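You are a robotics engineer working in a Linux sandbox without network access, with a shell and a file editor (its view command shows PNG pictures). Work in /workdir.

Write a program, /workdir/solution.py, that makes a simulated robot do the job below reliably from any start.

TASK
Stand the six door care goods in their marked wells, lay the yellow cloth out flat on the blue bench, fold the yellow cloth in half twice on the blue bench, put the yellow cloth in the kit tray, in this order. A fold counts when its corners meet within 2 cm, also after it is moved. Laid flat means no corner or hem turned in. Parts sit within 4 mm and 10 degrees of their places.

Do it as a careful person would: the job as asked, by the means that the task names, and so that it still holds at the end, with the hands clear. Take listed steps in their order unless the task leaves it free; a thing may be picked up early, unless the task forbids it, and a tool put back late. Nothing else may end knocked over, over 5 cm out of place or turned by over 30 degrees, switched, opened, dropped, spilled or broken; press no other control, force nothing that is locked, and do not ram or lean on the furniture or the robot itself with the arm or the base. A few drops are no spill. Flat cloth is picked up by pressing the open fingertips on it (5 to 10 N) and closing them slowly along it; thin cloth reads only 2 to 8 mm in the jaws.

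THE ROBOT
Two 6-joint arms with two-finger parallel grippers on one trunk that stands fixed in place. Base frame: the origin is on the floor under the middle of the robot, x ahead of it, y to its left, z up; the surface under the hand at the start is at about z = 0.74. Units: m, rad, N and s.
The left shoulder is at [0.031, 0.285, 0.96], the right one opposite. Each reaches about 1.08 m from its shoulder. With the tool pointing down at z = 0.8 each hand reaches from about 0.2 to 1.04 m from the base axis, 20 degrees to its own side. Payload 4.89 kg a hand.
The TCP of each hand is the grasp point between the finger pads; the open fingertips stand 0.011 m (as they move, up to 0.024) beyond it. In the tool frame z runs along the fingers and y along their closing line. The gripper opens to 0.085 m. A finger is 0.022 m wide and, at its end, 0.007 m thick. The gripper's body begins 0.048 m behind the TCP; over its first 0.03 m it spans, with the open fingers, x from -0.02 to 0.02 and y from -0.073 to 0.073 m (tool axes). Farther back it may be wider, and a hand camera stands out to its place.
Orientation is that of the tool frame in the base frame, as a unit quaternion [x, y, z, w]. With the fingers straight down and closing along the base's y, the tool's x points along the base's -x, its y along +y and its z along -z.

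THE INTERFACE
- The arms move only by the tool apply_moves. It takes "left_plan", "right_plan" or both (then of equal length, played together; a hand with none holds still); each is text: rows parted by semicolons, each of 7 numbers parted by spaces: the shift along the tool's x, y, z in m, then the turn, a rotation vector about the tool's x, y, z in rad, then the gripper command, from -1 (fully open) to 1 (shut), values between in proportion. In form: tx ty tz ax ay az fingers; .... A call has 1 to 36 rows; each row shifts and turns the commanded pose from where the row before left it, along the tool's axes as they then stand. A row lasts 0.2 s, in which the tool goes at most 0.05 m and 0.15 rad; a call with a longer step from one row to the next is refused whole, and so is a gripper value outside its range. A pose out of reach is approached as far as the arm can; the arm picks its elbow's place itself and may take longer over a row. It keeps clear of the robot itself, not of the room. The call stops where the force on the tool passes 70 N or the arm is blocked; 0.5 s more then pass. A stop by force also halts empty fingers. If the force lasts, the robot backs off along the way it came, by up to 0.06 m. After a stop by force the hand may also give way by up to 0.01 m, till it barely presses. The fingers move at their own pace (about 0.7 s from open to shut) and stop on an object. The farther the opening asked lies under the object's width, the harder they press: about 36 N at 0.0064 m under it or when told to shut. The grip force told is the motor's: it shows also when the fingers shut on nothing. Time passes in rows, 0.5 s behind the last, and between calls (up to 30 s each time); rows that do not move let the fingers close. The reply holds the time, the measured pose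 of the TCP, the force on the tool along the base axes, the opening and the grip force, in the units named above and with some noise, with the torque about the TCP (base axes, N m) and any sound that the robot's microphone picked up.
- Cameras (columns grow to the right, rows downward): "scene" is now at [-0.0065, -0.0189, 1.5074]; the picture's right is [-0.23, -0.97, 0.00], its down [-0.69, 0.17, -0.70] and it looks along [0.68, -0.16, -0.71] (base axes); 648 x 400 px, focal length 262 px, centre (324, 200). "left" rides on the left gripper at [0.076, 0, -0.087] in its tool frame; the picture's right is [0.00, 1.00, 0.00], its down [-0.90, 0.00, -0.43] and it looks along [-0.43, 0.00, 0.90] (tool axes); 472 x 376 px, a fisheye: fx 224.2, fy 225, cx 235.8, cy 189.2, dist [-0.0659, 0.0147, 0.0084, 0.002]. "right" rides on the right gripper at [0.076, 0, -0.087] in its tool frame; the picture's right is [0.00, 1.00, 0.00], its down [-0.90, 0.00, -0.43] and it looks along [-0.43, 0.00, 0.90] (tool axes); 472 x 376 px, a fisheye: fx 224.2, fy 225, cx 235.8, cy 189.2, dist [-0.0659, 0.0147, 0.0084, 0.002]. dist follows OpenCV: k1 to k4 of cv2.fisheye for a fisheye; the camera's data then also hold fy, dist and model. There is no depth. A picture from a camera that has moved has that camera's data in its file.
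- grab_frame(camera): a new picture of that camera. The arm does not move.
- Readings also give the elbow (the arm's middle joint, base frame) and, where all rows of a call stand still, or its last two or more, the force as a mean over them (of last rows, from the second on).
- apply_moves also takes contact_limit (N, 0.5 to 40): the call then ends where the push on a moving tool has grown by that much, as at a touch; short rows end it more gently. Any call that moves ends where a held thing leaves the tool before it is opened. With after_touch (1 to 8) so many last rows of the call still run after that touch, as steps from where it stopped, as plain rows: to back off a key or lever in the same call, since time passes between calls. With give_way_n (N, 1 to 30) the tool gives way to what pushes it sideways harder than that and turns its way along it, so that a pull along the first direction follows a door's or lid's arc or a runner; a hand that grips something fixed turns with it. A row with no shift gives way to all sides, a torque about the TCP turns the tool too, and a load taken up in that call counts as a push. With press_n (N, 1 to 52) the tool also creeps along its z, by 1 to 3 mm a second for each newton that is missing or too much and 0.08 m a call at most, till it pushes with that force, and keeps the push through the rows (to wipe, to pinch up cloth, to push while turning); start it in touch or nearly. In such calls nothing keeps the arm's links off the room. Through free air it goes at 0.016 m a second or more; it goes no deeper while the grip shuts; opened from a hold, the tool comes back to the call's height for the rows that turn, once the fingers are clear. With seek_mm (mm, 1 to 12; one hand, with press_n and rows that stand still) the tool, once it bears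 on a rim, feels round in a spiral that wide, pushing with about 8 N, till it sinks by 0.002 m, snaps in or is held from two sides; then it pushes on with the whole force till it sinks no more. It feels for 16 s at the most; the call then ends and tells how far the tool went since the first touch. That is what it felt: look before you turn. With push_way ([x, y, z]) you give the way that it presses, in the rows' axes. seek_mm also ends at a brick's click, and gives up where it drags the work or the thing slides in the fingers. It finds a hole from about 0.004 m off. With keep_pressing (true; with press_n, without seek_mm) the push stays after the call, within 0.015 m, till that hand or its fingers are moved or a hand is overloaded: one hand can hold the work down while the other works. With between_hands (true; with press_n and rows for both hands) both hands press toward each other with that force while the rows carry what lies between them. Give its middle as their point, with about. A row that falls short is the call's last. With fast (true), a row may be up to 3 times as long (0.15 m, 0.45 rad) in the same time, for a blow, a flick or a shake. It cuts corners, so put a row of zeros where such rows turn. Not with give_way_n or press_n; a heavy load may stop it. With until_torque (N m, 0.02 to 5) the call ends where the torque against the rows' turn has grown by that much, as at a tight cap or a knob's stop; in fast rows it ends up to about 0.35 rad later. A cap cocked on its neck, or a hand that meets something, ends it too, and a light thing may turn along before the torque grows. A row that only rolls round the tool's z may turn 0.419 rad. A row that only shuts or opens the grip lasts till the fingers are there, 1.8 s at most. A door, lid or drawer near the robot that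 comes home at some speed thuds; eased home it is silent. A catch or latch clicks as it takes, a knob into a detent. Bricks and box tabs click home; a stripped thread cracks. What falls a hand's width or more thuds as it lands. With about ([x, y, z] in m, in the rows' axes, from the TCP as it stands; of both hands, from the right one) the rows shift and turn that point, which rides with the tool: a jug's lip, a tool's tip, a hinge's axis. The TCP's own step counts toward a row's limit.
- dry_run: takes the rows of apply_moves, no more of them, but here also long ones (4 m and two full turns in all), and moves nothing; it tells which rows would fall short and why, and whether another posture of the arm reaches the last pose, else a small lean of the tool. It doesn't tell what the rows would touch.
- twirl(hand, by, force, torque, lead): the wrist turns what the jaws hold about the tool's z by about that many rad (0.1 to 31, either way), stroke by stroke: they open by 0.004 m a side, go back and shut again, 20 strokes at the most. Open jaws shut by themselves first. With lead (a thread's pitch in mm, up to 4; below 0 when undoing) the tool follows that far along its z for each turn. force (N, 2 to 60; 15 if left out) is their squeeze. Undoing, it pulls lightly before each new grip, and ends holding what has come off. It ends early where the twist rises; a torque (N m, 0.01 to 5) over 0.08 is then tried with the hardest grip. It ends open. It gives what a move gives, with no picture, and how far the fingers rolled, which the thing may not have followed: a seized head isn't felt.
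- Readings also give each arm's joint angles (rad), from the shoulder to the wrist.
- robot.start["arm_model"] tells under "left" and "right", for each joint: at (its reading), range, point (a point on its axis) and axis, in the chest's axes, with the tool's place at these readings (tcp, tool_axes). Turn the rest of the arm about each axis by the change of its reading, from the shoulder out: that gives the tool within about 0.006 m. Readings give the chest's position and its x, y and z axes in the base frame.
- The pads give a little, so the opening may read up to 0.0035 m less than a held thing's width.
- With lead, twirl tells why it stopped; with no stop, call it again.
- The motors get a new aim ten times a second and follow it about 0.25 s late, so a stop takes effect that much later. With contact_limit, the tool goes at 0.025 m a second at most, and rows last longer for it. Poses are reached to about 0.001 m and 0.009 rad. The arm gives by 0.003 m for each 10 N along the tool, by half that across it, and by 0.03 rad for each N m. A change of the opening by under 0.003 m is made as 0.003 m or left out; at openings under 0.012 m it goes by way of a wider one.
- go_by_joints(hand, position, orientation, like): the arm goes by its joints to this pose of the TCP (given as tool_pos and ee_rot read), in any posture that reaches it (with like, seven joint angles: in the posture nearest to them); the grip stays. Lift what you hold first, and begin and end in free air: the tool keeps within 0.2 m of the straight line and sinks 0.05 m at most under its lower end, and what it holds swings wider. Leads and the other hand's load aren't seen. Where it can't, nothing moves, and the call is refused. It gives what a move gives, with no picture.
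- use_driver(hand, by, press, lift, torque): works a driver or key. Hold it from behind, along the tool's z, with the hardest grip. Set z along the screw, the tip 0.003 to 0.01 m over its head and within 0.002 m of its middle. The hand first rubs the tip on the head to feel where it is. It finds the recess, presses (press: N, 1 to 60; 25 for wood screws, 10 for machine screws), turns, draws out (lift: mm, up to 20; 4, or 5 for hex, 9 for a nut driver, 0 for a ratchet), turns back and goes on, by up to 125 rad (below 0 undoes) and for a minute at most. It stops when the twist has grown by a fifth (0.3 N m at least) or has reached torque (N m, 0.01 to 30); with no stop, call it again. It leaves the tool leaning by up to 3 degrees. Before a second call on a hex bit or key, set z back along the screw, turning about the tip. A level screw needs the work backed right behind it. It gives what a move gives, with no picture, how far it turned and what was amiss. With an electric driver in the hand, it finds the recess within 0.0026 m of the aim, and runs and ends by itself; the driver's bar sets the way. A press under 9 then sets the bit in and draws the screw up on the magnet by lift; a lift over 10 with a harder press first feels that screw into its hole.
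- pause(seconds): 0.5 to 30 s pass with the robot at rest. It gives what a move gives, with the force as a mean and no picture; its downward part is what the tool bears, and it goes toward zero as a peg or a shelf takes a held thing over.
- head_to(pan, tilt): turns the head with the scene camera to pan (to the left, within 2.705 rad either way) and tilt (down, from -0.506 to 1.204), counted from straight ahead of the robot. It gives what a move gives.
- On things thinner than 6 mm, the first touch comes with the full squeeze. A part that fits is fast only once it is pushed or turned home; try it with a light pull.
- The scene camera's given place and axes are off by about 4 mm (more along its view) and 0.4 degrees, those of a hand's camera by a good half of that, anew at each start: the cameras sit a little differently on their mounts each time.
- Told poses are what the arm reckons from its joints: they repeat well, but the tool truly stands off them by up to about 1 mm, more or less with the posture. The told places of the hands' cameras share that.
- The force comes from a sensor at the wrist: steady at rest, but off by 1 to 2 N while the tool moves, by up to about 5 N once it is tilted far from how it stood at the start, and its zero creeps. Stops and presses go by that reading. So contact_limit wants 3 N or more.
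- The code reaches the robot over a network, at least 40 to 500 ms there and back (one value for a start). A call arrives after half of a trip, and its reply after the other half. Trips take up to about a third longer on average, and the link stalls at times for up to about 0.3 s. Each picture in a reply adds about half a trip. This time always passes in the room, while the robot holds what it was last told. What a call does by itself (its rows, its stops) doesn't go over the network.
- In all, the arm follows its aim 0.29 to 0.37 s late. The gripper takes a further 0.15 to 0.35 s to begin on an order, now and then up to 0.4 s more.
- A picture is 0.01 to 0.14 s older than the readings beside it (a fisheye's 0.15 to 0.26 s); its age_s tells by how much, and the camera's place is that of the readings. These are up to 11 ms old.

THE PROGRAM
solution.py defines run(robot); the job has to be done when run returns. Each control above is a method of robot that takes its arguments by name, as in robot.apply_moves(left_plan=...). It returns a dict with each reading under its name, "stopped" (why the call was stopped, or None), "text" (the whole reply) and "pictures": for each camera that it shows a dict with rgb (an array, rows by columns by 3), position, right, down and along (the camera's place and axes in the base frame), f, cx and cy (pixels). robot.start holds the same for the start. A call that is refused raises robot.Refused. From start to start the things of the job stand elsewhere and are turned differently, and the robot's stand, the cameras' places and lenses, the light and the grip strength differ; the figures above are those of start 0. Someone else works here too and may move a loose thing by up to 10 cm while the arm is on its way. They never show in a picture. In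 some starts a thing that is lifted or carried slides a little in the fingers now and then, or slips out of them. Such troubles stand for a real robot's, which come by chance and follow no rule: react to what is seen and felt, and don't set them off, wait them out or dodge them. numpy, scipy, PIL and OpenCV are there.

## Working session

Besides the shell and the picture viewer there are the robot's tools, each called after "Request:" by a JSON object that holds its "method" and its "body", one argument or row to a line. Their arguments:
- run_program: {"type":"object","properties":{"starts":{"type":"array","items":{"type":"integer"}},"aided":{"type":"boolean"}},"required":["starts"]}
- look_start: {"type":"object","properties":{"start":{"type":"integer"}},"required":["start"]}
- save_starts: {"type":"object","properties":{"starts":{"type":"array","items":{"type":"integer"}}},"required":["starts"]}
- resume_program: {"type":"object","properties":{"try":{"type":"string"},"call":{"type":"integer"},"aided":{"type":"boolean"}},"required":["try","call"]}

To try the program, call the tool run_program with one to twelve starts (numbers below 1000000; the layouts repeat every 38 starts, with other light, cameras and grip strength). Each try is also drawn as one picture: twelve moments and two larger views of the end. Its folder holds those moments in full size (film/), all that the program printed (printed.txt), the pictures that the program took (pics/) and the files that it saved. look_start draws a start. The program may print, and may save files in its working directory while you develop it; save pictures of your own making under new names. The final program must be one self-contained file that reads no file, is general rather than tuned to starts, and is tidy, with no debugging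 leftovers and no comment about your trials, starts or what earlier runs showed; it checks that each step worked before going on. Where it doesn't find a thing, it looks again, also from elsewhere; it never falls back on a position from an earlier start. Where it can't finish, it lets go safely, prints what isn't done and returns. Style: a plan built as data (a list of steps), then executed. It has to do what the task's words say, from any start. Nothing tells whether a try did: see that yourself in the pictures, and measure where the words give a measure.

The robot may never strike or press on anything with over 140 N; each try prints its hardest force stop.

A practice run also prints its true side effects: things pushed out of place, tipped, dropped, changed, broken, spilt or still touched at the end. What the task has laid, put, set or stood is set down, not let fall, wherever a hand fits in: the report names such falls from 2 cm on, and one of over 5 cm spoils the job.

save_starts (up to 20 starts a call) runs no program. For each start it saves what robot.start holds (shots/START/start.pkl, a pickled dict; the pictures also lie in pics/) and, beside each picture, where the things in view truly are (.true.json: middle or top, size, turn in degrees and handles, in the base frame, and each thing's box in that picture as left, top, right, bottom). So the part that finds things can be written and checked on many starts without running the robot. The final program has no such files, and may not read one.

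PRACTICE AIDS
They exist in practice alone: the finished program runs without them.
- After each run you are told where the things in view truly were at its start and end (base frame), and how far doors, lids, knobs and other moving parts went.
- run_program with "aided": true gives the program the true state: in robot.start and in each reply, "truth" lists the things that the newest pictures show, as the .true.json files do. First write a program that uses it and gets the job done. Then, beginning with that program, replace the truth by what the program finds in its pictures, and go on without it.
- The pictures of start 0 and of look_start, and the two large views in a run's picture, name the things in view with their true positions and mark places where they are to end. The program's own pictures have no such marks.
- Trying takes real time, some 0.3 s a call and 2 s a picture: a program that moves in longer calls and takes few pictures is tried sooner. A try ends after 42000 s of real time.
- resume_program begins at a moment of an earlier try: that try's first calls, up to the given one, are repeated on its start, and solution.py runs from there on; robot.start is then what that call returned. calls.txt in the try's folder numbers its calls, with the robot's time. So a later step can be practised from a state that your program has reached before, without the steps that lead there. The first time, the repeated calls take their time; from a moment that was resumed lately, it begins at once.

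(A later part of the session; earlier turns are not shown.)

```bash
cd /workdir && ls && wc -l src/* && cat build.sh
```

```text
__pycache__
build.sh
dev
pics
runs
shots
solution.py
src
start0
summ.py
   89 src/a_view.py
  110 src/b_rig.py
  237 src/c_find.py
  269 src/d_goods.py
  329 src/e_cloth.py
   44 src/f_plan.py
 1078 total
#!/bin/sh
# dev build: ./build.sh [extra files]
cat src/a_view.py src/b_rig.py src/c_find.py src/d_goods.py src/e_cloth.py src/f_plan.py dev/debug.py "$@" > solution.py
python -m py_compile solution.py
```

```bash
cd /workdir && cat src/a_view.py src/b_rig.py
```

```text
"""Packs the door care kit: six goods into their wells, then the cloth, spread, folded twice and laid in the tray."""
from contextlib import suppress
from dataclasses import dataclass

import cv2
import numpy as np
from scipy import ndimage, optimize
from scipy.spatial.transform import Rotation as Rot

HANDS = ("left", "right")
SIDE = {"left": 1, "right": -1}
X, Y, Z = np.eye(3)
OPEN = 0.085
BENCH = 0.74
FRONT = 0.59
BENCH_COLOUR = np.array([115.0, 135.0, 170.0])


class Trouble(Exception):
    """A step did not do what it should."""


def unit(v):
    return np.asarray(v, float) / np.linalg.norm(v, axis=-1, keepdims=True)


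def dot(a, b):
    return np.sum(a * b, -1, keepdims=True)


def at(xy, z=0.0):
    return np.array([xy[0], xy[1], z], float)


def across(v):
    """The level direction a quarter turn to the left of v."""
    return np.array([-v[1], v[0]])


def heading(angle):
    return np.array([np.cos(angle), np.sin(angle)])


class View:
    """A picture with its camera's geometry, its colours balanced on the blue bench."""

    def __init__(self, pic, mount=np.zeros(6)):
        self.rgb = np.ascontiguousarray(pic["rgb"][..., :3]).astype(np.float32)
        self.told = np.array(pic["position"], float), np.array([pic["right"], pic["down"], pic["along"]], float)
        self.origin, self.axes = self.mounted(mount)
        self.focal = np.array([pic["f"], pic.get("fy", pic["f"])], float)
        self.centre = np.array([pic["cx"], pic["cy"]], float)
        self.dist = None if pic.get("dist") is None else np.array(pic["dist"], float)
        bench = self.sample(grid(0.62, 1.06, -0.62, 0.46, BENCH, 0.005)).reshape(-1, 3)
        bench = bench[(bench[:, 2] > 1.08 * bench[:, 0]) & (bench[:, 2] > 60)]
        if len(bench) > 50:
            usual, glare = np.median(bench, 0), np.clip((self.rgb - 225) / 30, 0, 1)
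            self.rgb *= np.float32(BENCH_COLOUR / usual if usual[2] < 245 else 0.75)
            self.rgb += glare * (self.rgb.max(-1, keepdims=True) - self.rgb)

    def mounted(self, mount):
        """The camera's place and axes where it sits off its told ones by this shift and turn."""
        origin, axes = self.told
        return origin + mount[:3] @ axes, Rot.from_rotvec(mount[3:]).as_matrix() @ axes

    def pixels(self, points):
        q = (np.asarray(points, float) - self.origin) @ self.axes.T
        if self.dist is None:
            return self.centre + self.focal * q[..., :2] / np.maximum(q[..., 2:], 1e-6)
        r = np.linalg.norm(q[..., :2], axis=-1, keepdims=True) + 1e-12
        angle = np.arctan2(r, q[..., 2:])
        return self.centre + self.focal * q[..., :2] / r * angle * np.polyval([*self.dist[::-1], 1], angle ** 2)

    def shows(self, points):
        """Which points lie in the picture, clear of its round border and of the gripper."""
        u, v = np.moveaxis(self.pixels(points) - self.centre, -1, 0)
        return (v > 12 - self.centre[1]) & (np.hypot(u, v) < 215) & (v < np.where(abs(u) < 60, 110, 25))

    def sample(self, points, image=None):
        """The picture's colours at an array of points (two or more leading axes)."""
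        uv = self.pixels(points).astype(np.float32)
        flat = uv.reshape(len(uv), -1, 2)
        found = cv2.remap(self.rgb if image is None else image, flat[..., 0], flat[..., 1], cv2.INTER_LINEAR)
        return found.reshape(uv.shape[:-1] + found.shape[2:])


def grid(x0, x1, y0, y1, z, step):
    gx, gy = np.meshgrid(np.arange(x0, x1, step), np.arange(y0, y1, step), indexing="ij")
    return np.stack([gx, gy, np.full_like(gx, z)], -1)


def upright(yaw=0.0):
    """Fingers straight down; at yaw 0 they close along y and the camera is on the robot's side."""
    return Rot.from_euler("z", yaw).as_matrix() @ np.diag([-1.0, 1.0, -1.0])


def attitude(R):
    """An orientation as tilt about x and y and yaw; between two of these the wrist never passes its stop."""
    axis = np.cross(-Z, R[:, 2])
    tilt = axis / np.sinc(np.arctan2(np.linalg.norm(axis), -R[2, 2]) / np.pi)
    camera = Rot.from_rotvec(-tilt).apply(R[:, 0])
    return np.array([*tilt[:2], np.arctan2(-camera[1], -camera[0])])


def orientation(tilt_x, tilt_y, yaw):
    return Rot.from_rotvec([tilt_x, tilt_y, 0]).as_matrix() @ upright(yaw)


def tip_reach(gap):
    """How far the fingertips stand beyond the TCP at this opening."""
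    return 0.011 + 0.013 * (1 - (gap / OPEN) ** 2.2)


def spare_reach(hand, p, R):
    """How much farther the arm could stretch in this pose."""
    wrist = np.asarray(p, float) - 0.242 * R[:, 2] - [0.06, 0.42 * SIDE[hand], 0.96]
    pan = np.arctan2(wrist[1], wrist[0]) + SIDE[hand] * np.arcsin(min(1.0, 0.134 / np.hypot(*wrist[:2])))
    normal = at(across(heading(pan)))
    wrist = wrist - 0.1 * unit(np.cross(R[:, 2], normal))
    return 0.8165 - np.linalg.norm(wrist - normal * (wrist @ normal))


class Rig:
    """Moves the hands through poses given in the base frame."""

    def __init__(self, robot):
        self.robot = robot
        self.now = robot.start
        self.aim = {h: self.pose(h) for h in HANDS}
        self.gap = {h: OPEN for h in HANDS}
        self.mount = {h: np.zeros(6) for h in HANDS}

    def pose(self, hand):
        return np.array(self.now[hand + "_tool_pos"], float), Rot.from_quat(self.now[hand + "_ee_rot"]).as_matrix()

    def width(self, hand):
        return self.now[hand + "_grip_width"]

    def look(self, camera):
        self.robot.pause(seconds=0.5)
        return View(self.robot.grab_frame(camera=camera)["pictures"][camera], self.mount[camera])

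    def move(self, ways, speed=0.22, rows=1, **options):
        """ways: for each hand its stations (position, orientation, opening); None keeps a value."""
        last = {h: (*self.aim[h], self.gap[h]) for h in ways}
        tracks = {h: [] for h in ways}
        for leg in zip(*ways.values()):
            goals = {h: [old if new is None else new for old, new in zip(last[h], (*station, None, None, None))]
                     for h, station in zip(ways, leg)}
            turns = {h: attitude(goals[h][1]) - attitude(last[h][1]) for h in ways}
            count = int(np.ceil(max([rows] + [(np.hypot(*turn[:2]) + abs(turn[2])) / 0.145 for turn in turns.values()]
                                    + [np.linalg.norm(goals[h][0] - last[h][0]) / (0.2 * speed) for h in ways]) - 1e-6))
            for h in ways:
                (p0, R0, g0), (p1, R1, g1) = last[h], goals[h]
                tracks[h] += [(p0 + (p1 - p0) * s, orientation(*attitude(R0) + turns[h] * s), g0 + (g1 - g0) * s)
                              for s in np.arange(1, count + 1) / count]
                last[h] = (np.array(p1, float), R1, g1)
        total = len(next(iter(tracks.values())))
        for first in range(0, total, 35):
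            part = {h: track[first:first + 35] for h, track in tracks.items()}
            if not self.play({h: track + track[-1:] * (not options) for h, track in part.items()}, options):
                return False
        return True

    def play(self, tracks, options):
        """Runs one call. False where it ended at a touch that was asked for; any other stop is trouble."""
        plans = {}
        for h, track in tracks.items():
            (p0, R0), rows = self.aim[h], []
            for p, R, gap in track:
                row = [*(R0.T @ (p - p0)), *Rot.from_matrix(R0.T @ R).as_rotvec(), np.clip(1 - 2 * gap / OPEN, -1, 1)]
                rows.append(" ".join(f"{v:.6f}" for v in row))
                p0, R0 = p, R
            plans[h + "_plan"] = ";".join(rows)
        try:
            self.now = self.robot.apply_moves(**plans, **options)
        except self.robot.Refused as refusal:
            raise Trouble(f"a move was refused: {refusal}")
        for h, track in tracks.items():
            self.aim[h], self.gap[h] = self.pose(h), track[-1][2]
        stopped, off = self.now["stopped"], max(np.linalg.norm(self.aim[h][0] - tracks[h][-1][0]) for h in tracks)
        if stopped and "contact_limit" in options:
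            return False
        if stopped or (off > 0.015 and "press_n" not in options):
            raise Trouble(stopped or "a hand fell short of its aim")
        return True

    def hold_still(self, hands, rows, gap=None, **options):
        self.move({h: [(None, None, gap)] for h in hands}, rows=rows, **options)

    def rise(self, hand, z):
        if self.aim[hand][0][2] < z - 0.005:
            self.move({hand: [(at(self.aim[hand][0], z),)]})

    def set_gap(self, hands, gap):
        try:
            self.move({h: [(None, None, gap), ()] for h in hands})
        except Trouble:
            self.move({h: [(None, None, gap), ()] for h in hands})
```

```bash
cd /workdir && cat src/c_find.py
```

```text
COLOURS = {"white": (175, 175, 176), "beige": (165, 135, 92), "red": (135, 55, 50), "brown": (75, 54, 48), "black": (48, 48, 50),
           "orange": (160, 92, 38), "green": (42, 72, 64), "blue": (110, 128, 161), "yellow": (200, 175, 55)}
WAXES = ("white", "beige", "red", "brown")


@dataclass(frozen=True)
class Good:
    name: str
    colours: tuple      # its own colour, then those that it may seem to have
    radius: float
    height: float
    body: float         # the height of its part with the full radius
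    grip: float         # the height at which the fingertips take it
    cap: float = 0.0    # the radius of the cap or label on its top


STICKS = [Good(colour + " wax stick", (colour, *WAXES), 0.009, 0.055, 0.055, 0.033) for colour in WAXES]
BOTTLE = Good("door oil bottle", ("orange", "beige", "yellow"), 0.015, 0.081, 0.051, 0.038, 0.009)
TIN = Good("green wax tin", ("green",), 0.02, 0.035, 0.035, 0.02, 0.0175)
GOODS = [*STICKS, BOTTLE, TIN]


def colour_gaps(rgb):
    """How far each colour is from each of the named ones; lightness counts little."""
    logs = np.log(rgb + 8)[..., None, :] - np.log(np.float32([*COLOURS.values()]) + 8)
    return np.linalg.norm(logs - 0.88 * logs.mean(-1, keepdims=True), axis=-1)


def sticks_by_colour(colours):
    """For four colours, the stick that each belongs to."""
    return [STICKS[k] for k in optimize.linear_sum_assignment(colour_gaps(np.array(colours))[:, :4] ** 2)[1]]


def is_yellow(rgb):
    r, g, b = np.moveaxis(rgb, -1, 0)
    return (2 * g - r - b > 0.17 * g + 4) & (r > 1.25 * b) & (b < 0.72 * g)


def ring(angles):
    return np.stack([np.cos(angles), np.sin(angles), np.zeros_like(angles)], -1)


def near(xy, radius, step, z):
    return grid(xy[0] - radius, xy[0] + radius, xy[1] - radius, xy[1] + radius, z, step)


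def outline(good, feet, axes, eye):
    """Points on the edges that a good shows to the eye, for each of its feet and axes, and their outward directions."""
    feet, axes = feet[:, None], np.broadcast_to(axes, feet.shape)[:, None]
    above = dot(eye - feet, axes)
    aside = eye - feet - above * axes + 1e-9
    graze = np.arccos(np.minimum(1, good.radius / np.sqrt(dot(aside, aside))))
    spread, rise = np.linspace(-1, 1, 7)[:, None], np.linspace(0.15, 0.85, 5)[:, None] * good.body
    front, back = graze * spread, np.pi + (np.pi - graze) * spread
    parts = [(np.where(above > 0, front, back), good.radius, 0.0), (graze + 0 * rise, good.radius, rise),
             (-graze + 0 * rise, good.radius, rise), (np.where(above > good.body, back, front), good.radius, good.body)]
    if good.cap:
        parts.append((0 * graze + np.arange(12)[:, None] * np.pi / 6, good.cap, good.height))
    angles, radii, heights = np.concatenate([np.broadcast_arrays(*part) for part in parts], 2)
    radial = np.cos(angles) * unit(aside) + np.sin(angles) * np.cross(axes, unit(aside))
    points = feet + radii * radial + heights * axes
    along, out = dot(eye - points, axes), dot(eye - points, radial)
    return points, unit((abs(along) + 0.001) * radial - np.sign(along) * out * axes)


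def edge_score(view, points, outward, reach=0.002):
    """From 0 to 1 for each row of outline points: how clear an edge runs there."""
    inner, outer = (np.log(view.sample(points + depth * outward) + 8) for depth in (-reach, reach))
    return np.minimum(np.linalg.norm(inner - outer, axis=-1) / 0.25, 1).mean(1) ** 2


def best_shift(view, points, outward):
    """The level shift that lays a round outline on the edges next to it."""
    depths = np.linspace(-0.0022, 0.0022, 23)
    profiles = np.sqrt(view.sample(points[:, None] + depths[:, None] * outward[:, None]))
    slopes = np.linalg.norm(np.gradient(profiles, axis=1), axis=-1) + 1e-6
    offsets = slopes ** 4 @ depths / np.sum(slopes ** 4, 1)
    weights = strength = np.minimum(slopes.max(1) / np.median(slopes.max(1)), 1)
    for _ in range(6):
        shift = np.linalg.lstsq((outward + Z) * weights[:, None], offsets * weights, rcond=None)[0]
        weights = strength / np.hypot(1, ((outward + Z) @ shift - offsets) / 0.0003)
    return at(shift)


def colour_zone(view, good, others=0.0):
    """From 0 to 1 for each pixel: how well its colour suits the good. Colours that are not its, save blue, count as others."""
    weights = [1 if name == good.colours[0] else 0.7 if name in good.colours else others * (name != "blue") for name in COLOURS]
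    return np.float32(weights)[colour_gaps(view.rgb).argmin(-1)]


def is_clear(points, others):
    return np.all([np.linalg.norm((points - other)[..., :2], axis=-1) > 0.028 for other in others] + [points[..., 0] > FRONT], 0)


def locate(views, good, feet, others):
    """The one of this grid of feet, clear of the other goods, at which two views agree best that the good stands."""
    scores, middles = np.zeros((len(views), *feet.shape[:2])), feet + good.body / 2 * Z
    for view, score in zip(views, scores):
        zone = colour_zone(view, good)
        wider = cv2.dilate(zone, np.ones((31, 31) if good.cap else (3, 3)))
        likely = is_clear(feet, others) & view.shows(middles) & (view.sample(middles, wider) > 0)
        if likely.any():
            points, outward = outline(good, feet[likely], Z, view.origin)
            share = view.sample((points - 0.003 * outward)[:, :24], zone).mean(1) / (0.3 if good.cap else 0.8)
            on_cloth = is_yellow(view.sample((points + 0.006 * outward)[:, :24])).mean(1)
            score[likely] = edge_score(view, points, outward) * np.minimum(share, 1) * (1 - on_cloth)
    agreed = np.sort(ndimage.maximum_filter(scores, (1, 3, 3)), 0)[-2] + 0.1 * scores.mean(0)
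    if DEV: locate.score = agreed.max()
    if agreed.max() < 0.45:
        raise Trouble(f"the {good.name} is not in view")
    return feet.reshape(-1, 3)[np.argmax(agreed)]


def pinpoint(view, good, guess):
    """The exact foot of the good that stands near this place, or None."""
    feet = near(guess, 0.009, 0.001, guess[2]).reshape(-1, 3)
    foot = feet[np.argmax(edge_score(view, *outline(good, feet, Z, view.origin)))]
    for _ in range(4):
        (points,), (outward,) = outline(good, foot[None], Z, view.origin)
        first = 24 * (good.cap > 0.8 * good.radius)
        foot = foot + best_shift(view, points[first:], unit(outward[first:] * [1, 1, 0]))
    score = edge_score(view, *outline(good, foot[None], Z, view.origin))[0]
    if DEV: pinpoint.score = score
    return foot if score > 0.45 and view.shows(foot + good.body / 2 * Z) else None


def stick_colour(views, foot):
    axis = foot + np.linspace(0.005, 0.05, 9)[:, None] * Z
    return np.median(np.concatenate([view.sample(axis[None])[0][view.shows(axis)] for view in views]), 0)


class Tray:
    """The kit tray as one view shows it. Its own x runs from the bay to the row of wells."""
    HALF = np.array([0.135, 0.113])
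    FLOOR, BLOCK, RIM = BENCH + 0.006, BENCH + 0.023, BENCH + 0.03
    BAY = (-0.033, 0.0)
    WELLS = [(0.105, y) for y in (0.095, 0.064, 0.033, 0.002, -0.035, -0.082)]

    def __init__(self, view):
        plane = grid(0.61, 1.07, -0.70, 0.15, self.RIM - 0.004, 0.002)
        rgb = view.sample(plane)
        wood = ndimage.binary_closing((rgb[..., 0] > 1.05 * rgb[..., 2]) & ~is_yellow(rgb), iterations=2)
        labels, count = ndimage.label(ndimage.binary_opening(ndimage.binary_fill_holes(wood), iterations=6))
        for label in range(1, count + 1):
            middle, sides, degrees = cv2.minAreaRect(np.float32(plane[labels == label][:, :2]))
            if np.allclose(sorted(sides, reverse=True), 2 * self.HALF, atol=0.015):
                self.middle, self.turn = np.array(middle), np.radians((degrees + 90 * (sides[0] < sides[1]) + 90) % 180 - 90)
                return
        raise Trouble("the tray is not in view")

    def point(self, x, y, z=0.0):
        return at(self.middle + x * heading(self.turn) + y * across(heading(self.turn)), z)

    def ground(self, points):
        """The height of the bench or the tray under these points."""
        own = (points[..., :2] - self.middle) @ np.column_stack([heading(self.turn), across(heading(self.turn))])
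        inset = (self.HALF - abs(own)).min(-1)
        in_well = np.any([np.linalg.norm(own - well, axis=-1) < good.radius for good, well in zip(GOODS, self.WELLS)], 0)
        return np.select([inset < 0, in_well, own[..., 0] > 0.062, inset < 0.007], [BENCH, self.FLOOR, self.BLOCK, self.RIM], self.FLOOR)


def rest(good, tray, places, axes):
    """The feet of a good that rests over these places with these axes."""
    level = unit(np.cross(Z, axes) + 1e-9 * X)
    round_it = ring(np.arange(8) * np.pi / 4) @ np.stack([level, np.cross(axes, level), axes], 1)
    length = np.linspace(0.002, good.body - 0.002, 8)[:, None, None] * axes[:, None, None]
    feet = places - good.body / 2 * axes
    skin = (feet[:, None, None] + length + (good.radius - 0.002) * round_it[:, None]).reshape(len(axes), -1, 3)
    return feet + Z * ((tray.ground(skin) - skin[..., 2]).max(1, keepdims=True) + 0.002)


def changed(before, after):
    """The part of the later picture that differs from the earlier one, taken from the same place."""
    old, new = (np.log(cv2.GaussianBlur(view.rgb, (0, 0), 0.8) + 8) for view in (before, after))
    gap = np.maximum(new - cv2.dilate(old, None), 0) + np.maximum(cv2.erode(old, None) - new, 0)
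    return cv2.dilate(np.float32(np.linalg.norm(gap, axis=-1) > 0.1), np.ones((7, 7)))


def find_pose(views, masks, good, tray, places):
    """The foot and axis of a good that stands, leans or lies over one of these places, by ever narrower random draws."""
    zones, rng = [colour_zone(view, good, 0.7) * mask for view, mask in zip(views, masks)], np.random.default_rng()
    places = places[sum(view.shows(places) * view.sample(places[:, None], cv2.dilate(zone, np.ones((9, 9))))[:, 0]
                        for view, zone in zip(views, zones)) > 1.1]
    if not len(places):
        raise Trouble(f"the {good.name} is not in view")

    def draw(count):
        tilts = rng.choice([0, 0, 35, 55, 72, 90, 90, 90, 108, 125], count)
        return np.column_stack([rng.choice(places, count)[:, :2], rng.uniform(0, 2 * np.pi, count), tilts])

    poses = draw(25000)
    for spread in (1, 0.7, 0.5, 0.35, 0.25, 0.15, 0):
        tilts = np.radians(poses[:, 3:])
        axes = ring(poses[:, 2]) * np.sin(tilts) + Z * np.cos(tilts)
        feet, scores = rest(good, tray, poses[:, :3] * [1, 1, 0], axes), []
        for view, zone in zip(views, zones):
            points, outward = outline(good, feet, axes, view.origin)
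            share = view.sample(points - 0.003 * outward, zone).mean(1) * view.shows(feet + good.body / 2 * axes)
            scores.append(share * edge_score(view, points, outward, 0.0012 + 0.0013 * spread))
        scores = [0.2, 0.4, 0.4] @ np.sort(scores, 0) * np.where(poses[:, 3] % 90, 0.75, 1)
        best, poses = np.argmax(scores), np.repeat(poses[np.argsort(-scores)[:150]], 20, 0)
        varied = np.arange(len(poses)) % 20 > 0
        poses[varied] += rng.normal(size=(varied.sum(), 4)) * spread * [0.003, 0.003, 0.2, 0]
        poses[:, 2:] = np.where(varied[:, None] & (rng.random((len(poses), 2)) < 0.15), draw(len(poses))[:, 2:], poses[:, 2:])
    if DEV: find_pose.score = scores[best]
    if scores[best] < 0.38:
        raise Trouble(f"the {good.name} is not in view")
    return feet[best], axes[best]


def find_well(view, good, guess):
    """The exact middle of the good's empty well near this place, or None."""
    outward, radius = ring(np.arange(32) * np.pi / 16), good.radius + 0.0006
    middles = near(guess, 0.012, 0.001, Tray.BLOCK).reshape(-1, 1, 3)
    inner, outer = (np.log(view.sample(middles + (radius + depth) * outward).sum(-1) + 24) for depth in (-0.0012, 0.0012))
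    scores = np.clip((outer - inner) / 0.2, -1, 1).mean(1)
    middle = middles[np.argmax(scores), 0]
    for _ in range(3):
        middle = middle + best_shift(view, middle + radius * outward, outward)
    if DEV: find_well.score = scores.max()
    return middle if scores.max() > 0.5 and view.shows(middle) else None


def fit_mount(sightings):
    """The shift and turn of a hand's camera with which its views agree best. A sighting is (view, name, point)."""
    def misses(mount):
        places = {}
        for view, name, point in sightings:
            origin, axes = view.mounted(mount)
            ray = view.axes @ (point - view.origin) @ axes
            places.setdefault(name, []).append(origin + ray * (point[2] - origin[2]) / ray[2])
        gaps = [(np.array(seen) - np.mean(seen, 0))[:, :2].ravel() / 0.0005 for seen in places.values()]
        return np.concatenate([*gaps, mount / np.repeat([0.003, 0.006], 3)])

    return optimize.least_squares(misses, np.zeros(6), loss="soft_l1", x_scale=0.001).x
```

```bash
cd /workdir && cat src/d_goods.py src/f_plan.py dev/debug.py
```

```text
CARRY = BENCH + 0.048   # the height of a carried good's foot
TRAVEL = 0.93           # the height at which an empty hand clears the goods
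LEAFLET = 0.9           # the leaflet leans behind this


class Job:
    """The robot and what it has found out so far."""

    def __init__(self, robot):
        self.rig = Rig(robot)
        self.attempt = 0
        self.tray = None
        self.home = None    # where the tray belongs
        self.wells = {}     # each good's well, in the tray's axes
        self.feet = {}      # where each good stands
        self.waiting = []   # the goods that are not yet in their wells
        self.good, self.hand, self.held = None, "right", None   # the good in work, its hand, its foot in that tool's frame

    def elsewhere(self):
        """A shift of the places to look from, another one for each try of a step."""
        return self.attempt * np.array([-0.02, 0.015, 0.02])

    def route(self):
        """The way to the wells along the bench's front, round the cloth. The left hand brings goods to its first point."""
        y = self.tray.middle[1]
        return [np.array([FRONT + 0.055, y + 0.43]), np.array([FRONT + 0.045, y + 0.14]), self.tray.point(-0.08, 0.05)[:2]]

    def way_from(self, xy):
        """The points of the route that a good at this place has still to pass."""
        gate, corner, bay = self.route()
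        return [gate, corner, bay] if xy[1] > gate[1] else [np.array([gate[0], xy[1]]), corner, bay] if xy[1] > corner[1] else [bay]


def park(job, hand):
    job.rig.rise(hand, TRAVEL)
    place = (0.60, job.tray.middle[1] + 0.75) if hand == "left" else (0.75, job.tray.middle[1])
    if np.linalg.norm(job.rig.aim[hand][0][:2] - place) > 0.01:
        job.rig.move({hand: [(at(place, 0.98),)]})


def look_round(rig, hand, p):
    """Three views from one place, with the hand turned a quarter further for each."""
    views = []
    for yaw in np.array([1, 0, -1]) * np.copysign(np.pi / 2, attitude(rig.aim[hand][1])[2]):
        rig.move({hand: [(p, upright(yaw), OPEN)]})
        views.append(rig.look(hand))
    return views


def find_tray(job):
    job.rig.rise("right", TRAVEL)
    for y in (job.tray.middle[1] if job.tray else -0.3, -0.42, -0.18):
        job.rig.move({"right": [(np.array([0.80, y, 0.98]), upright(), OPEN)]})
        view = job.rig.look("right")
        with suppress(Trouble):
            job.tray = Tray(view)
            if DEV: print("TRAY", job.tray.middle, np.degrees(job.tray.turn))
            return view
    raise Trouble("the tray is not in view")


def find_wells(job):
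    """Finds the wells, reads their marks and lets them tell how the right camera sits."""
    views = [find_tray(job)]
    views += look_round(job.rig, "right", job.tray.point(0.085, 0, 0.86) + job.elsewhere())
    sightings = [(view, k, find_well(view, good, job.tray.point(*well)))
                 for k, (good, well) in enumerate(zip([*STICKS, BOTTLE, TIN], Tray.WELLS)) for view in views]
    sightings = [sighting for sighting in sightings if sighting[2] is not None]
    wells = [middle for view, k, middle in sightings if view is views[2]]
    if len(wells) < 6 or len(sightings) < 15:
        raise Trouble("the wells are not in view")
    job.rig.mount["right"] = fit_mount(sightings)
    marks = [near(well - 0.0275 * at(heading(job.tray.turn)), 0.002, 0.0005, Tray.BLOCK) for well in wells[:4]]
    sticks = sticks_by_colour([np.median(views[2].sample(mark), (0, 1)) for mark in marks])
    job.wells = dict(zip([*sticks, BOTTLE, TIN], Tray.WELLS))
    if DEV: print("WELLS", len(sightings), job.rig.mount["right"] * 1000, [g.name for g in sticks])
    park(job, "right")


def find_goods(job):
    """Finds the six goods and lets them tell how the left camera sits."""
    rig, y = job.rig, job.tray.middle[1] + 0.59
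    rig.rise("left", 0.98)
    views = [view for side in (-0.11, 0.11) for view in look_round(rig, "left", [0.78, y + side, 0.98] + job.elsewhere())]
    feet = []
    for good in (TIN, BOTTLE, *STICKS):
        feet.append(locate(views, good, grid(FRONT, LEAFLET, y - 0.32, y + 0.3, BENCH, 0.0025), feet))
        if DEV: print("FOUND", feet[-1], locate.score)
    job.waiting = [TIN, BOTTLE, *sticks_by_colour([stick_colour(views, foot) for foot in feet[2:]])]
    job.feet = dict(zip(job.waiting, feet))
    sightings = [(view, good, pinpoint(view, good, foot)) for good, foot in job.feet.items() for view in views]
    rig.mount["left"] = fit_mount([(view, good, foot + good.body / 2 * Z) for view, good, foot in sightings if foot is not None])
    if DEV: print("GOODS", rig.mount["left"] * 1000, {g.name[:5]: (f[:2] - KNOWN[g.name]["centre"][:2]).round(3) for g, f in job.feet.items() if g.name in KNOWN})


def free_turn(job, good, foot, liked):
    """The hand's orientation that leaves its fingers most room round the good at this place."""
    def room(yaw):
        least = min(0.02, LEAFLET - foot[0] - 0.07 * abs(np.sin(yaw)) - 0.02 * abs(np.cos(yaw)))
        for other, there in job.feet.items():
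            if other is not good:
                over = there[2] + other.height - foot[2] - good.grip
                extent = 0.011 if over < 0.031 else 0.02, good.radius + 0.016 + max(0, over - 0.012) / 2
                beyond = np.maximum(abs((there - foot) @ upright(yaw))[:2] - extent, 0)
                least = min(least, np.linalg.norm(beyond) - other.radius)
        return least - 0.002 * abs(yaw - liked)

    return upright(max(np.linspace(-np.pi / 2, np.pi / 2, 25), key=room))


def holds_good(job):
    return job.rig.gap[job.hand] < 2 * job.good.radius and abs(job.rig.width(job.hand) - 2 * job.good.radius) < 0.0022


def take(job, hand):
    """Looks at the good from close by, grips it and lifts it."""
    rig, good, foot = job.rig, job.good, job.feet[job.good]
    park(job, "right" if hand == "left" else "left")
    job.hand = hand
    rig.rise(hand, TRAVEL)
    R = free_turn(job, good, foot, np.pi / 2 * (hand == "right"))
    rig.move({hand: [(at(foot, TRAVEL), R, OPEN), (foot + 0.11 * Z,)]})
    foot = pinpoint(rig.look(hand), good, foot)
    if DEV: print("HOVER", good.name, foot, pinpoint.score, KNOWN.get(good.name, {}).get("centre"))
    if foot is None:
        raise Trouble(f"the {good.name} is no longer where it was")
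    job.feet[good], width = foot, 2 * good.radius
    rig.move({hand: [(None, None, width + 0.016), (foot + (min(good.height, 0.06) + 0.005 + tip_reach(width)) * Z,)]}, speed=0.1)
    if not rig.move({hand: [(foot + (good.grip + tip_reach(width)) * Z,)]}, speed=0.025, contact_limit=6):
        raise Trouble("a finger has met something")
    rig.set_gap([hand], width - 0.004)
    if not holds_good(job):
        raise Trouble(f"the {good.name} is not in the jaws")
    p, R = rig.pose(hand)
    job.held = R.T @ (foot - p) * [1, 0, 1]
    carry(job, [at(foot, max(CARRY, foot[2] + 0.02))])


def held_foot(job):
    p, R = job.rig.pose(job.hand)
    return p + R @ job.held


def carry(job, feet, R=None, speed=0.12, **options):
    """Takes the held good's foot through these points. False where it ended at a touch."""
    if DEV: print("  carry", np.round(feet[-1], 4))
    now = job.rig.pose(job.hand)[1]
    reached = job.rig.move({job.hand: [(foot - (now if R is None else R) @ job.held, R) for foot in feet]}, speed, **options)
    if not holds_good(job):
        raise Trouble(f"the {job.good.name} has left the jaws")
    return reached


def lower(job, foot):
    return carry(job, [foot], speed=0.025, contact_limit=4)


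def release(job):
    job.feet[job.good], job.held = job.tray.ground(held_foot(job)), None
    job.rig.set_gap([job.hand], 2 * job.good.radius + 0.01)
    job.rig.rise(job.hand, TRAVEL)


def set_down(job, way):
    """Carries the good along this way and stands it on the bench at its end."""
    end = at(way[-1], BENCH)
    carry(job, [at(xy, CARRY) for xy in (held_foot(job), *way)], free_turn(job, job.good, end, attitude(job.rig.aim[job.hand][1])[2]))
    if lower(job, end - 0.012 * Z):
        raise Trouble(f"the {job.good.name} has not met the bench")
    release(job)


def seat(job):
    """Carries the good to its well, looks at the well once more and feels the good in."""
    tray, good = job.tray, job.good
    x, y = job.wells[good]
    carry(job, [at(xy, CARRY) for xy in (*job.way_from(job.feet[good]), tray.point(x - 0.045, y))], upright(np.pi / 2 + tray.turn))
    well = find_well(job.rig.look("right"), good, tray.point(x, y))
    if DEV: print("WELL", well, find_well.score, "foot", held_foot(job), "true", KNOWN.get(good.name, {}).get("centre"), KNOWN.get(good.name, {}).get("tilt"))
    if well is None:
        raise Trouble(f"the well of the {good.name} is not in view")
    carry(job, [at(well, CARRY)])
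    lower(job, well + 0.002 * Z)
    for miss in (0 * X, X, -X, Y, -Y):
        foot = held_foot(job)
        carry(job, [foot + 0.003 * Z, at(well + 0.0016 * miss, foot[2] + 0.003)], speed=0.03)
        lower(job, at(well + 0.0016 * miss, Tray.FLOOR - 0.008))
        if DEV: print("INSERT", miss, held_foot(job) - at(well, Tray.FLOOR), job.rig.now["right_wrist_torque"])
        if held_foot(job)[2] < Tray.FLOOR + 0.007:
            return release(job)
    raise Trouble(f"the {good.name} does not go into its well")


def stand_next_good(job):
    """Stands the good that is foremost on the route in its well, so that none is carried over another."""
    def distance(good):
        return np.linalg.norm(np.diff([job.feet[good][:2], *job.way_from(job.feet[good])], axis=0), axis=1).sum()

    job.good, gate = min(job.waiting, key=distance), job.route()[0]
    if DEV: tag(job.good.name.split()[0])
    foot = job.feet[job.good]
    if foot[1] > gate[1] + 0.06 or spare_reach("right", at(foot, TRAVEL), upright()) < 0.02:
        take(job, "left")
        set_down(job, [gate])
    take(job, "right")
    seat(job)
    job.waiting.remove(job.good)


def regain_good(job):
    """After a mishap: a good that is still held is put back on the bench, one that is lost is looked for."""
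    rig, good = job.rig, job.good
    if job.held is not None:
        job.feet[good] = held_foot(job)
    around = job.feet[good]
    if job.held is not None and holds_good(job):
        set_down(job, [xy for xy in job.route()[:0:-1] if xy[1] > around[1]] + job.route()[:1])
        return find_tray(job)
    job.held = None
    rig.set_gap([job.hand], 2 * good.radius + 0.016)
    hand = "left" if around[1] > job.route()[0][1] else "right"
    for each in HANDS:
        park(job, each)
    views = []
    for z, reach in ((0.95, 0.13), (1.0, 0.2)):
        views += look_round(rig, hand, np.array([min(around[0], 0.8) - (z - 0.95), around[1], z]))
        with suppress(Trouble):
            others = [foot for other, foot in job.feet.items() if other is not good]
            job.feet[good] = locate(views, good, job.tray.ground(near(around, reach, 0.0025, 0)), others)
            if DEV: print("REFOUND", job.feet[good], locate.score, KNOWN.get(good.name))
            return
    raise Trouble(f"the {good.name} is not found")


def slide_tray(job, y):
    """Slides the tray by its right wall till its middle is at this y."""
    rig = job.rig
    wall = job.tray.point(0.005, 0.0035 - Tray.HALF[1], Tray.RIM + 0.007)
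    rig.move({"right": [(at(wall, TRAVEL), upright(), 0.035), (wall + 0.025 * Z,)]})
    if not rig.move({"right": [(wall,)]}, speed=0.025, contact_limit=6):
        raise Trouble("a finger has met the tray")
    rig.set_gap(["right"], 0.003)
    if not 0.004 < rig.width("right") < 0.012:
        raise Trouble("the tray's wall is not in the jaws")
    rig.move({"right": [(wall + (y - job.tray.middle[1]) * Y,)]}, speed=0.05)
    rig.set_gap(["right"], 0.03)
    job.tray.middle[1] = y
    find_tray(job)
    if abs(job.tray.middle[1] - y) > 0.012:
        raise Trouble("the tray has not followed")


def make_room(job):
    if job.home is None:
        find_tray(job)
        job.home = job.tray.middle[1]
    slide_tray(job, job.home - 0.1)


def put_tray_back(job):
    find_tray(job)
    slide_tray(job, job.home)


def let_go_of_tray(job):
    job.rig.set_gap(["right"], 0.035)
    find_tray(job)


@dataclass(frozen=True)
class Step:
    name: str
    act: object
    recover: object = None  # what makes ready for another try
    tries: int = 3


PLAN = [
    Step("find the tray's wells", find_wells),
    Step("find the goods", find_goods),
    *[Step(f"stand good {number} of 6 in its well", stand_next_good, regain_good, 5) for number in range(1, 7)],
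    Step("slide the tray aside", make_room, let_go_of_tray),
    Step("slide the tray back", put_tray_back, let_go_of_tray),
]


def perform(job, step):
    for job.attempt in range(step.tries):
        try:
            if DEV: tag(step.act.__name__.split("_")[-1])
            if job.attempt and step.recover:
                step.recover(job)
            step.act(job)
            return True
        except Trouble as trouble:
            print(f"{step.name}: {trouble}")
    with suppress(Trouble):
        if step.recover:
            step.recover(job)
    return False


def run(robot):
    job = Job(robot)
    for number, step in enumerate(PLAN):
        if not perform(job, step):
            print("Not done:", "; ".join(left.name for left in PLAN[number:]))
            break
    for hand in HANDS:
        with suppress(Trouble):
            job.rig.rise(hand, TRAVEL)


# ---- debugging layer ----
import pickle, time, traceback
LOG = open("log.txt", "w", buffering=1)
def print(*a):
    LOG.write(" ".join(str(x) for x in a) + "\n")
np.set_printoptions(precision=4, suppress=True, linewidth=200)
TAG = ["look"]; COUNT = [0]; TRUTH = [None]; KNOWN = {}
_play = Rig.play
def play(self, tracks, options):
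    t = time.time()
    try:
        return _play(self, tracks, options)
    finally:
        extra = {k: v for k, v in self.now.items() if ("reach" in k or k == "stopped" or "sound" in k or "heard" in k) and v}
        print(f"  t={self.now['t']:.1f}", *[f"{h[0]} {self.pose(h)[0]} e{np.linalg.norm(self.pose(h)[0] - tracks[h][-1][0]) * 1000:.1f} w={self.width(h):.4f} g={self.now[h + '_grasp_force']} F={self.now[h + '_force']}" for h in tracks], options or "", str(extra)[:260] if extra else "", f"({time.time() - t:.0f}s)")
Rig.play = play
_look = Rig.look
class Tap:
    def __init__(self, robot): self.robot = robot
    def __getattr__(self, k): return getattr(self.robot, k)
    def grab_frame(self, camera):
        r = self.robot.grab_frame(camera=camera)
        TRUTH[0] = r.get("truth"); COUNT[0] += 1
        pickle.dump(dict(r["pictures"][camera], truth=TRUTH[0], mount=RIG[0].mount[camera], now={k: v for k, v in RIG[0].now.items() if k not in ("pictures", "arm_model")}), open(f"d{COUNT[0]:03d}_{TAG[0]}_{camera}.pkl", "wb"))
        for c in TRUTH[0] or []:
            if "centre" in c:
                old = KNOWN.get(c["name"]); KNOWN[c["name"]] = c
                if c["name"] != "yellow cloth" and (old is None or np.linalg.norm(np.subtract(old["centre"], c["centre"])) > 0.0015 or old["tilt"] != c["tilt"]):
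                    print("THING", TAG[0], c["name"], c["centre"], "yaw", c["yaw"], "tilt", c["tilt"])
            if c["name"] == "yellow cloth":
                print("CLOTH", TAG[0], c["own_corners"], c["top_z"], c["lies_open"])
        return r
RIG = [None]
_init = Rig.__init__
def init(self, robot):
    RIG[0] = self
    _init(self, Tap(robot)); self.mount['scene'] = np.zeros(6)
    for h in HANDS:
        w = self.now[h + "_grip_width"]
        self.gap[h] = OPEN if w > 0.08 else 0.0 if w < 0.01 else w
Rig.__init__ = init
def tag(t):
    TAG[0] = t
    print("==", t)
def slide(rig, y0, y1):
    R = upright(np.pi / 2)
    rig.move({"right": [(np.array([0.6635, y0, 0.87]), R, 0.03), (np.array([0.6635, y0, 0.777]),)]})
    rig.set_gap(["right"], 0.0)
    rig.move({"right": [(np.array([0.6635, y1, 0.777]),)]}, speed=0.06)
    rig.set_gap(["right"], 0.03)
    rig.move({"right": [(np.array([0.6635, y1, 0.87]),)]})
def DEV(t):
    old = TAG[0]; TAG[0] = t
    for cam in DEVCAMS: RIG[0].look(cam)
    TAG[0] = old
DEVCAMS = ["right"]
def show(c):
    print("OUTLINE area", round(c.area, 3), "len", c.lengths, "blunt", c.blunt, "waves", np.array(c.waves), "corners", np.round(c.corners, 3).tolist())
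    return c
if "run" in globals():
    _run = run
    def run(robot):
        try:
            _run(robot)
            tag("final"); RIG[0].look("scene"); print("END t", RIG[0].now["t"])
        except Exception:
            print(traceback.format_exc())
```

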